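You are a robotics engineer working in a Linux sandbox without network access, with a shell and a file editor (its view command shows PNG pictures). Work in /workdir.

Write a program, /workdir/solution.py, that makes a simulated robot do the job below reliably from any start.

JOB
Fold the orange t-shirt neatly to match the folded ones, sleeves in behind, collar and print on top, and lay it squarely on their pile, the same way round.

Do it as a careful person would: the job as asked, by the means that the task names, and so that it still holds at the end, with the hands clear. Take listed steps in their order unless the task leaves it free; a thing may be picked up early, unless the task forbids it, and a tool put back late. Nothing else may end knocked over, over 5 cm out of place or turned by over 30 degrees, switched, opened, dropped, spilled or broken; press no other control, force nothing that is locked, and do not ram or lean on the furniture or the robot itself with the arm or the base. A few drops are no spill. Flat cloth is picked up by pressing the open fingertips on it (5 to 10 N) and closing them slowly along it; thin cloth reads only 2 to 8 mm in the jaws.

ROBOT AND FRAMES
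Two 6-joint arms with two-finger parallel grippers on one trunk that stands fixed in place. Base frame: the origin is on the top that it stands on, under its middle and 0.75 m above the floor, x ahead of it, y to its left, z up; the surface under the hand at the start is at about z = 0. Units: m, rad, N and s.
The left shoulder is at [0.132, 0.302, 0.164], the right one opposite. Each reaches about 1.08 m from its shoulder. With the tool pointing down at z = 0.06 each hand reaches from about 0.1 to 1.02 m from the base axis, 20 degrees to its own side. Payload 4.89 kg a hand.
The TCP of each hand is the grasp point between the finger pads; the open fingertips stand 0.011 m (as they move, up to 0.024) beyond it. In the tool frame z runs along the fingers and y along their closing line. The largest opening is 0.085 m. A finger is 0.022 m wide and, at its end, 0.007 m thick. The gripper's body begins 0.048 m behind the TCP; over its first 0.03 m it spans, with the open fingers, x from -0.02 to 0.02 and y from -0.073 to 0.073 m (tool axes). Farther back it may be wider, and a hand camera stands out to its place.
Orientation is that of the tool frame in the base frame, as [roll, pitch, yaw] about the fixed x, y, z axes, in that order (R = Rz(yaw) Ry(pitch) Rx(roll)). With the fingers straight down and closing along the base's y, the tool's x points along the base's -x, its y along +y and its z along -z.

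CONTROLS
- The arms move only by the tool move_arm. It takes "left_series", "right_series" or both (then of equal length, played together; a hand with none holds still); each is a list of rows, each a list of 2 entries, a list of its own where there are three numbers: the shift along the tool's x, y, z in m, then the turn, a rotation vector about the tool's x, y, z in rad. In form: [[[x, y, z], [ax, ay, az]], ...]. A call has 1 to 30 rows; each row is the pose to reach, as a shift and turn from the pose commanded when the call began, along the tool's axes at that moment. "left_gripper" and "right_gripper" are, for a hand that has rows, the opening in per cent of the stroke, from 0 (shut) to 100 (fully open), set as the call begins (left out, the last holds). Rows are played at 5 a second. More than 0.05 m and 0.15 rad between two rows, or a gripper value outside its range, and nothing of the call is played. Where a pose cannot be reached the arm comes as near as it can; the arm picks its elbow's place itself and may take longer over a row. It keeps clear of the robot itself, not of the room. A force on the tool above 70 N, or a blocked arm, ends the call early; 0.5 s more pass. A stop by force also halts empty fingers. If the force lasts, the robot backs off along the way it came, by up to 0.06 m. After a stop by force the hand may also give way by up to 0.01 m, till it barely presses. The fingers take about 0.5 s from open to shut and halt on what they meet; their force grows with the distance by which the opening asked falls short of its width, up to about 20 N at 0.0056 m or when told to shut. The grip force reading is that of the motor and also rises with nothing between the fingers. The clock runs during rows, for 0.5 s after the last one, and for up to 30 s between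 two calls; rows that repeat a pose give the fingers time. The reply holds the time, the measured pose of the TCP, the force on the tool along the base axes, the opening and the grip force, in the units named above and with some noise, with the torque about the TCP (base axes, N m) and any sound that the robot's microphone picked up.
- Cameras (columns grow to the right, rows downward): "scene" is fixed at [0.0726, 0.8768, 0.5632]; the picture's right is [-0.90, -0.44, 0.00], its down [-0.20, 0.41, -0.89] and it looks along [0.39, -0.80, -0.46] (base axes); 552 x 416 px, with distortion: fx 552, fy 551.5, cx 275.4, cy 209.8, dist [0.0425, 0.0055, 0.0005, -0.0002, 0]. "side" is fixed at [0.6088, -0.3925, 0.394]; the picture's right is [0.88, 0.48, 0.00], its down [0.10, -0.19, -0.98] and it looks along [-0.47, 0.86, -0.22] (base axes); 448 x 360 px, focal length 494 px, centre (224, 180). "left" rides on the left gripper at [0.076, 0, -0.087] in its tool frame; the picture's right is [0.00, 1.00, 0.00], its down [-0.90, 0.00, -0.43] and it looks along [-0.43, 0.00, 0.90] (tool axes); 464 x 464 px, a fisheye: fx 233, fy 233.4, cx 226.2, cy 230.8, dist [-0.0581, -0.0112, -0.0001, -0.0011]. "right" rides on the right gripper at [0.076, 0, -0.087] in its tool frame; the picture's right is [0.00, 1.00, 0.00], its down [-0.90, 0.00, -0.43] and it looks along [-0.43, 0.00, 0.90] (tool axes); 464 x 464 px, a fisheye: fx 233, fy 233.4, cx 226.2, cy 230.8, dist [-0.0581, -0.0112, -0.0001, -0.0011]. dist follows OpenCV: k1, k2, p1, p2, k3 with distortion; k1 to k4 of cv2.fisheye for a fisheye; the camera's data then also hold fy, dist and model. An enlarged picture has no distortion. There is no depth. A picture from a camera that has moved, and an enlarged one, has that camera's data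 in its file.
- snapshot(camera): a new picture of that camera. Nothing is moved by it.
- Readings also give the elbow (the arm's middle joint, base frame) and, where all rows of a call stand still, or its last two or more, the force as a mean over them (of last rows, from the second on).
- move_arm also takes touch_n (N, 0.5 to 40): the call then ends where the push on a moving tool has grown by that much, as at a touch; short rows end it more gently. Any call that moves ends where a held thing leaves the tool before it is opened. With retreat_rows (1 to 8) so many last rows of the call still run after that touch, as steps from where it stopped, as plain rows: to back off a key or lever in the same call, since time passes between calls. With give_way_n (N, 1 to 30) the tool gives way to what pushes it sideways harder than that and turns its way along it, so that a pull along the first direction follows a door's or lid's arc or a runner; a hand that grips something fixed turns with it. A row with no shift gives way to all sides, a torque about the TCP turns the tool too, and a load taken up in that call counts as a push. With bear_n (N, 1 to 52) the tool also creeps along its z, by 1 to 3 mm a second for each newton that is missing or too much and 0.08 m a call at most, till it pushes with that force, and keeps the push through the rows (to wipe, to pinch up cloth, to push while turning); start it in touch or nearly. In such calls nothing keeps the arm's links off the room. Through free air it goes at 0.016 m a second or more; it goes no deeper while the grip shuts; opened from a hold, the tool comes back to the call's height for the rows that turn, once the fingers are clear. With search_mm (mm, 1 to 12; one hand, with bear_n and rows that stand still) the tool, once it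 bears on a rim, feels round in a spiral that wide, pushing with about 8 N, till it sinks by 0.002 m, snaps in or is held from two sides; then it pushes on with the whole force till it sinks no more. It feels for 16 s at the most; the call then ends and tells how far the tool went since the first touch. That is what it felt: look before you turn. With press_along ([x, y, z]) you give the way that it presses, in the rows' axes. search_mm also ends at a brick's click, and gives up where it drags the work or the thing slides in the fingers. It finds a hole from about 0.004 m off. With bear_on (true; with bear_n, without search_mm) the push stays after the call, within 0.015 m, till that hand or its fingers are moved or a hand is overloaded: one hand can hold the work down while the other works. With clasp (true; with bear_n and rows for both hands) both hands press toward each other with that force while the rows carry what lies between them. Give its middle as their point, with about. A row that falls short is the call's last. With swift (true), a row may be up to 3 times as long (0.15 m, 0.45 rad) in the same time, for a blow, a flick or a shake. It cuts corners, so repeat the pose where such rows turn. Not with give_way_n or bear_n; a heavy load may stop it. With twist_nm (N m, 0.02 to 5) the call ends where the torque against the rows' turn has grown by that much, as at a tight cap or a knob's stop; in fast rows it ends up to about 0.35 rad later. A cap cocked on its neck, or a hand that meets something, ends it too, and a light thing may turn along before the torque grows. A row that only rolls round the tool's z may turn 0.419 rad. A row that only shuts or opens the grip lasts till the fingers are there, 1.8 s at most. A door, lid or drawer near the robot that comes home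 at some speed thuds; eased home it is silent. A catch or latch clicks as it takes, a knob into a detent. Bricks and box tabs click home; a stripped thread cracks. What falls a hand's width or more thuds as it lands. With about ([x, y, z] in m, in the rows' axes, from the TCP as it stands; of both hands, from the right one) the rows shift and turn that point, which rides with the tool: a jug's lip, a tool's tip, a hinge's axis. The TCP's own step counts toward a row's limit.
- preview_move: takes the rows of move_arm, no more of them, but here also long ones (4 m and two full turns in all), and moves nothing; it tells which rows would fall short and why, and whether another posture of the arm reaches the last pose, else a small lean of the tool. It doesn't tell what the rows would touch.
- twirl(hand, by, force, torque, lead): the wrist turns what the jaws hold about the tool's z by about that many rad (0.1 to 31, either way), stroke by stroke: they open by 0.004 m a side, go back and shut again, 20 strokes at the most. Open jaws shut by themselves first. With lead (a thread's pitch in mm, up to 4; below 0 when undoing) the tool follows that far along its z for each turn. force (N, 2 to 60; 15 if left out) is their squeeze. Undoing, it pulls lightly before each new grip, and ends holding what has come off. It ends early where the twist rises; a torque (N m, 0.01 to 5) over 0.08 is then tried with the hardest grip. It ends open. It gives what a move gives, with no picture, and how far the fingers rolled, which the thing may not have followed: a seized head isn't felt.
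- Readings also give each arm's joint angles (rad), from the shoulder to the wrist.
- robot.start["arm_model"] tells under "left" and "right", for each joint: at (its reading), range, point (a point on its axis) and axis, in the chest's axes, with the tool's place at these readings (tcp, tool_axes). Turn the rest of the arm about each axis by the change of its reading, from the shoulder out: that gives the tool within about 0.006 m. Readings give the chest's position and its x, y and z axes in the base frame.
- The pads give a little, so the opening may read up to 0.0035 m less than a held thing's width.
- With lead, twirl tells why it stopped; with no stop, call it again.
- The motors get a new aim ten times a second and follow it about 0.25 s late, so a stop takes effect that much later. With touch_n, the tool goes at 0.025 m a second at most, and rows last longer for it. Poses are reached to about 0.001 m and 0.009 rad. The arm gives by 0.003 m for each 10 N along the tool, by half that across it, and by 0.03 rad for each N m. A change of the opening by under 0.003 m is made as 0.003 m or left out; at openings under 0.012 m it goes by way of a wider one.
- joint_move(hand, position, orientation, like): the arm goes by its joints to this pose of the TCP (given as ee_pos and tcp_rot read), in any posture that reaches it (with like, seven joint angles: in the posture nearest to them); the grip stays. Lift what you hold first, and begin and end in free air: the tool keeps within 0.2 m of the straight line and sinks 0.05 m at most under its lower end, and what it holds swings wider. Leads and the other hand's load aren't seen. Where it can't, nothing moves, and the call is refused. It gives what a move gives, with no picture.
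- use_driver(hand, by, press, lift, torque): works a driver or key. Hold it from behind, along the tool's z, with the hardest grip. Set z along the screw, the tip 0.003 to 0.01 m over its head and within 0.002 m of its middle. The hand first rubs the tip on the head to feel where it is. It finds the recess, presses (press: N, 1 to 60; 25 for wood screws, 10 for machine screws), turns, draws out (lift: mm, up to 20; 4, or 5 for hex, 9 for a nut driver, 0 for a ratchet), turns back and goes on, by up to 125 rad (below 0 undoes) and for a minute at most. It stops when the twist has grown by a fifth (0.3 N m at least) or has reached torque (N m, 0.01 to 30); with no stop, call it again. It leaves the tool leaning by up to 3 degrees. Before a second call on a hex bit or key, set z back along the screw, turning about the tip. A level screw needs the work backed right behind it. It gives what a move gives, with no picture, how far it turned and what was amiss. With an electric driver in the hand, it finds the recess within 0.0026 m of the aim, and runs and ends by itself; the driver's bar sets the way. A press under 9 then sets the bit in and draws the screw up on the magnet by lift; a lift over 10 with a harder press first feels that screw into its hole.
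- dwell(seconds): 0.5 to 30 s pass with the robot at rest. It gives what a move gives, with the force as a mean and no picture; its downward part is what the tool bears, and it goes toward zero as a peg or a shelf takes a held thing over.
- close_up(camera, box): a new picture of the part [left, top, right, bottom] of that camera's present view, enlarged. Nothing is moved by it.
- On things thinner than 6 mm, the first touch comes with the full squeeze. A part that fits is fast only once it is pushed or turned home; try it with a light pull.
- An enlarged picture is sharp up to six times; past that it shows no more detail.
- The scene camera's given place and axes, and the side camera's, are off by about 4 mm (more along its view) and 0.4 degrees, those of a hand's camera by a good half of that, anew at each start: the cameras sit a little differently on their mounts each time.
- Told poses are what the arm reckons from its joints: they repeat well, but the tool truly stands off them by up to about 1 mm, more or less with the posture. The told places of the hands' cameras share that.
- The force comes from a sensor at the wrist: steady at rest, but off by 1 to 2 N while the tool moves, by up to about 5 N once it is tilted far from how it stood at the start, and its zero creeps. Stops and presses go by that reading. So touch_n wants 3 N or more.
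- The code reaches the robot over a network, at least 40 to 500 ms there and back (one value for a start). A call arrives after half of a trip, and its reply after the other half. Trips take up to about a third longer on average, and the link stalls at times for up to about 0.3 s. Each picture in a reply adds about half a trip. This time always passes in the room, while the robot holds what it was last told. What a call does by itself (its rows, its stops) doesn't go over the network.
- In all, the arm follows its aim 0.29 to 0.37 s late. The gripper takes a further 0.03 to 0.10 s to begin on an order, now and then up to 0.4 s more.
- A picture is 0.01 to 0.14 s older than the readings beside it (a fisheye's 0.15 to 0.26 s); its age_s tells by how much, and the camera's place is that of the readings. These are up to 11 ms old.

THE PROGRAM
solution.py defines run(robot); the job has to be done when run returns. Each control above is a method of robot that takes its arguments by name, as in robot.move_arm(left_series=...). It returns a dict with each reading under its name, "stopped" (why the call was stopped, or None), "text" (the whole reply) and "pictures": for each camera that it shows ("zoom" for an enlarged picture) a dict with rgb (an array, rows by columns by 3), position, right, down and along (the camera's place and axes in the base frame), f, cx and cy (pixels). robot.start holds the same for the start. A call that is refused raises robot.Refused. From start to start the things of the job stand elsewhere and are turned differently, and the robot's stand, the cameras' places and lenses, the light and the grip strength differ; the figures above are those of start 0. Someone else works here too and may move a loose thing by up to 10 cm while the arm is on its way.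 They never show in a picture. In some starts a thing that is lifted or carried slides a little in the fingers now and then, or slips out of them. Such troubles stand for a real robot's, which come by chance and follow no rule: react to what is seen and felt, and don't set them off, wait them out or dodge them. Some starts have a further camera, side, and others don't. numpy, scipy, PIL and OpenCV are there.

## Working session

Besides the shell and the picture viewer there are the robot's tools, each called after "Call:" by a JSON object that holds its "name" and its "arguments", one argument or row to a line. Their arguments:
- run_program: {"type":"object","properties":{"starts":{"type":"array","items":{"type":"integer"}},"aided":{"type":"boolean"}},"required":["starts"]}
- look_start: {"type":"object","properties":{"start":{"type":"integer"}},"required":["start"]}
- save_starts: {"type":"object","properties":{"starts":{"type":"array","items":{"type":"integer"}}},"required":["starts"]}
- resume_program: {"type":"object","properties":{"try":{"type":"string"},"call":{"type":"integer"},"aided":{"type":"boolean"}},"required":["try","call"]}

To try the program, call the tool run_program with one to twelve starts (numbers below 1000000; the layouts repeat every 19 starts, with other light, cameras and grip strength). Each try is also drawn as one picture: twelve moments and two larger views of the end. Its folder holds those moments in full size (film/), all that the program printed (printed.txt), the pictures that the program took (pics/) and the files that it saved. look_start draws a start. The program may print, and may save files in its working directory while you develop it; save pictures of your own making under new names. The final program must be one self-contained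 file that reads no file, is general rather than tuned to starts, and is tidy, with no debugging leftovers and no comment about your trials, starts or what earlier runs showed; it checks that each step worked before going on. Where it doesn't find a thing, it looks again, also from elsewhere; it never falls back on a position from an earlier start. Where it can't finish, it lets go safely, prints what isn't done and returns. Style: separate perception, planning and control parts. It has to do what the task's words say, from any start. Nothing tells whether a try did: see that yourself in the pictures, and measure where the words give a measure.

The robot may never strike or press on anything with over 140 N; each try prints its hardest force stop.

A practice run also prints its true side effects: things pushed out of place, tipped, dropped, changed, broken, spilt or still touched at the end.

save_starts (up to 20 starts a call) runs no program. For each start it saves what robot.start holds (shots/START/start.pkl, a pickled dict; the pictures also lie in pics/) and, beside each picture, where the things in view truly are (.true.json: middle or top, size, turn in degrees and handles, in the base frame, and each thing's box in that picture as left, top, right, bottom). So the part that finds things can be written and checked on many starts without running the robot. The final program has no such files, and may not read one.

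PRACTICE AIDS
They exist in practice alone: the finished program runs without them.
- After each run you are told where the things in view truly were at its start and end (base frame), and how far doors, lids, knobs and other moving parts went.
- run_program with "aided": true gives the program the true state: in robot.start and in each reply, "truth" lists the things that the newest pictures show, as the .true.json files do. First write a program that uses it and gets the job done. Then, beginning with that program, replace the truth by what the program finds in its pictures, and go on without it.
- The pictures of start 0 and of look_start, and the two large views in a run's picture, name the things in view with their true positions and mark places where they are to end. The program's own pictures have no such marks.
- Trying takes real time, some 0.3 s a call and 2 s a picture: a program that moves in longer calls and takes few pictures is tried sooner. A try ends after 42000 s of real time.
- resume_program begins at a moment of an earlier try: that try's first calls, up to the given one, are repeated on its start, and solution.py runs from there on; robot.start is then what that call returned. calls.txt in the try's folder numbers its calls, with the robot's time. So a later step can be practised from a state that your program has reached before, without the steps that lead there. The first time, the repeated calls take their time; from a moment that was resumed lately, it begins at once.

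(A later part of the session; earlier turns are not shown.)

View /workdir/viz/a.png

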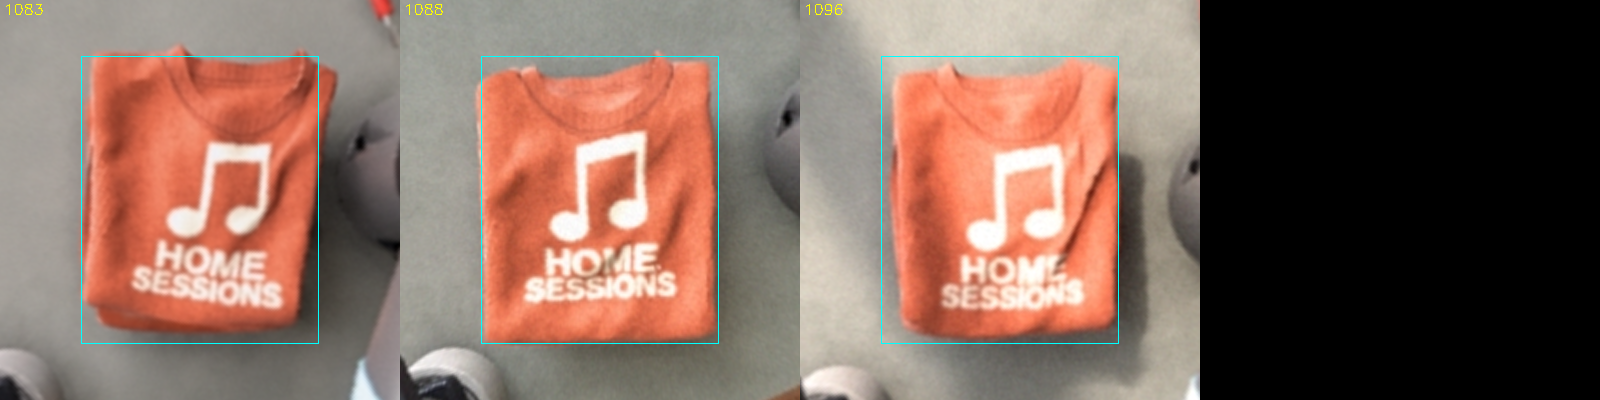

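```bash
cd /workdir; cmp solution.py runs/070_start1088/solution.py && echo same; grep -nE "open\(|pickle|imwrite|truth|print\(" solution.py; ls -d runs/065_* | tail -2
```

```text
same
1687:        print(f"Not done: {trouble}.")
runs/065_start1058
runs/065_start1059
```

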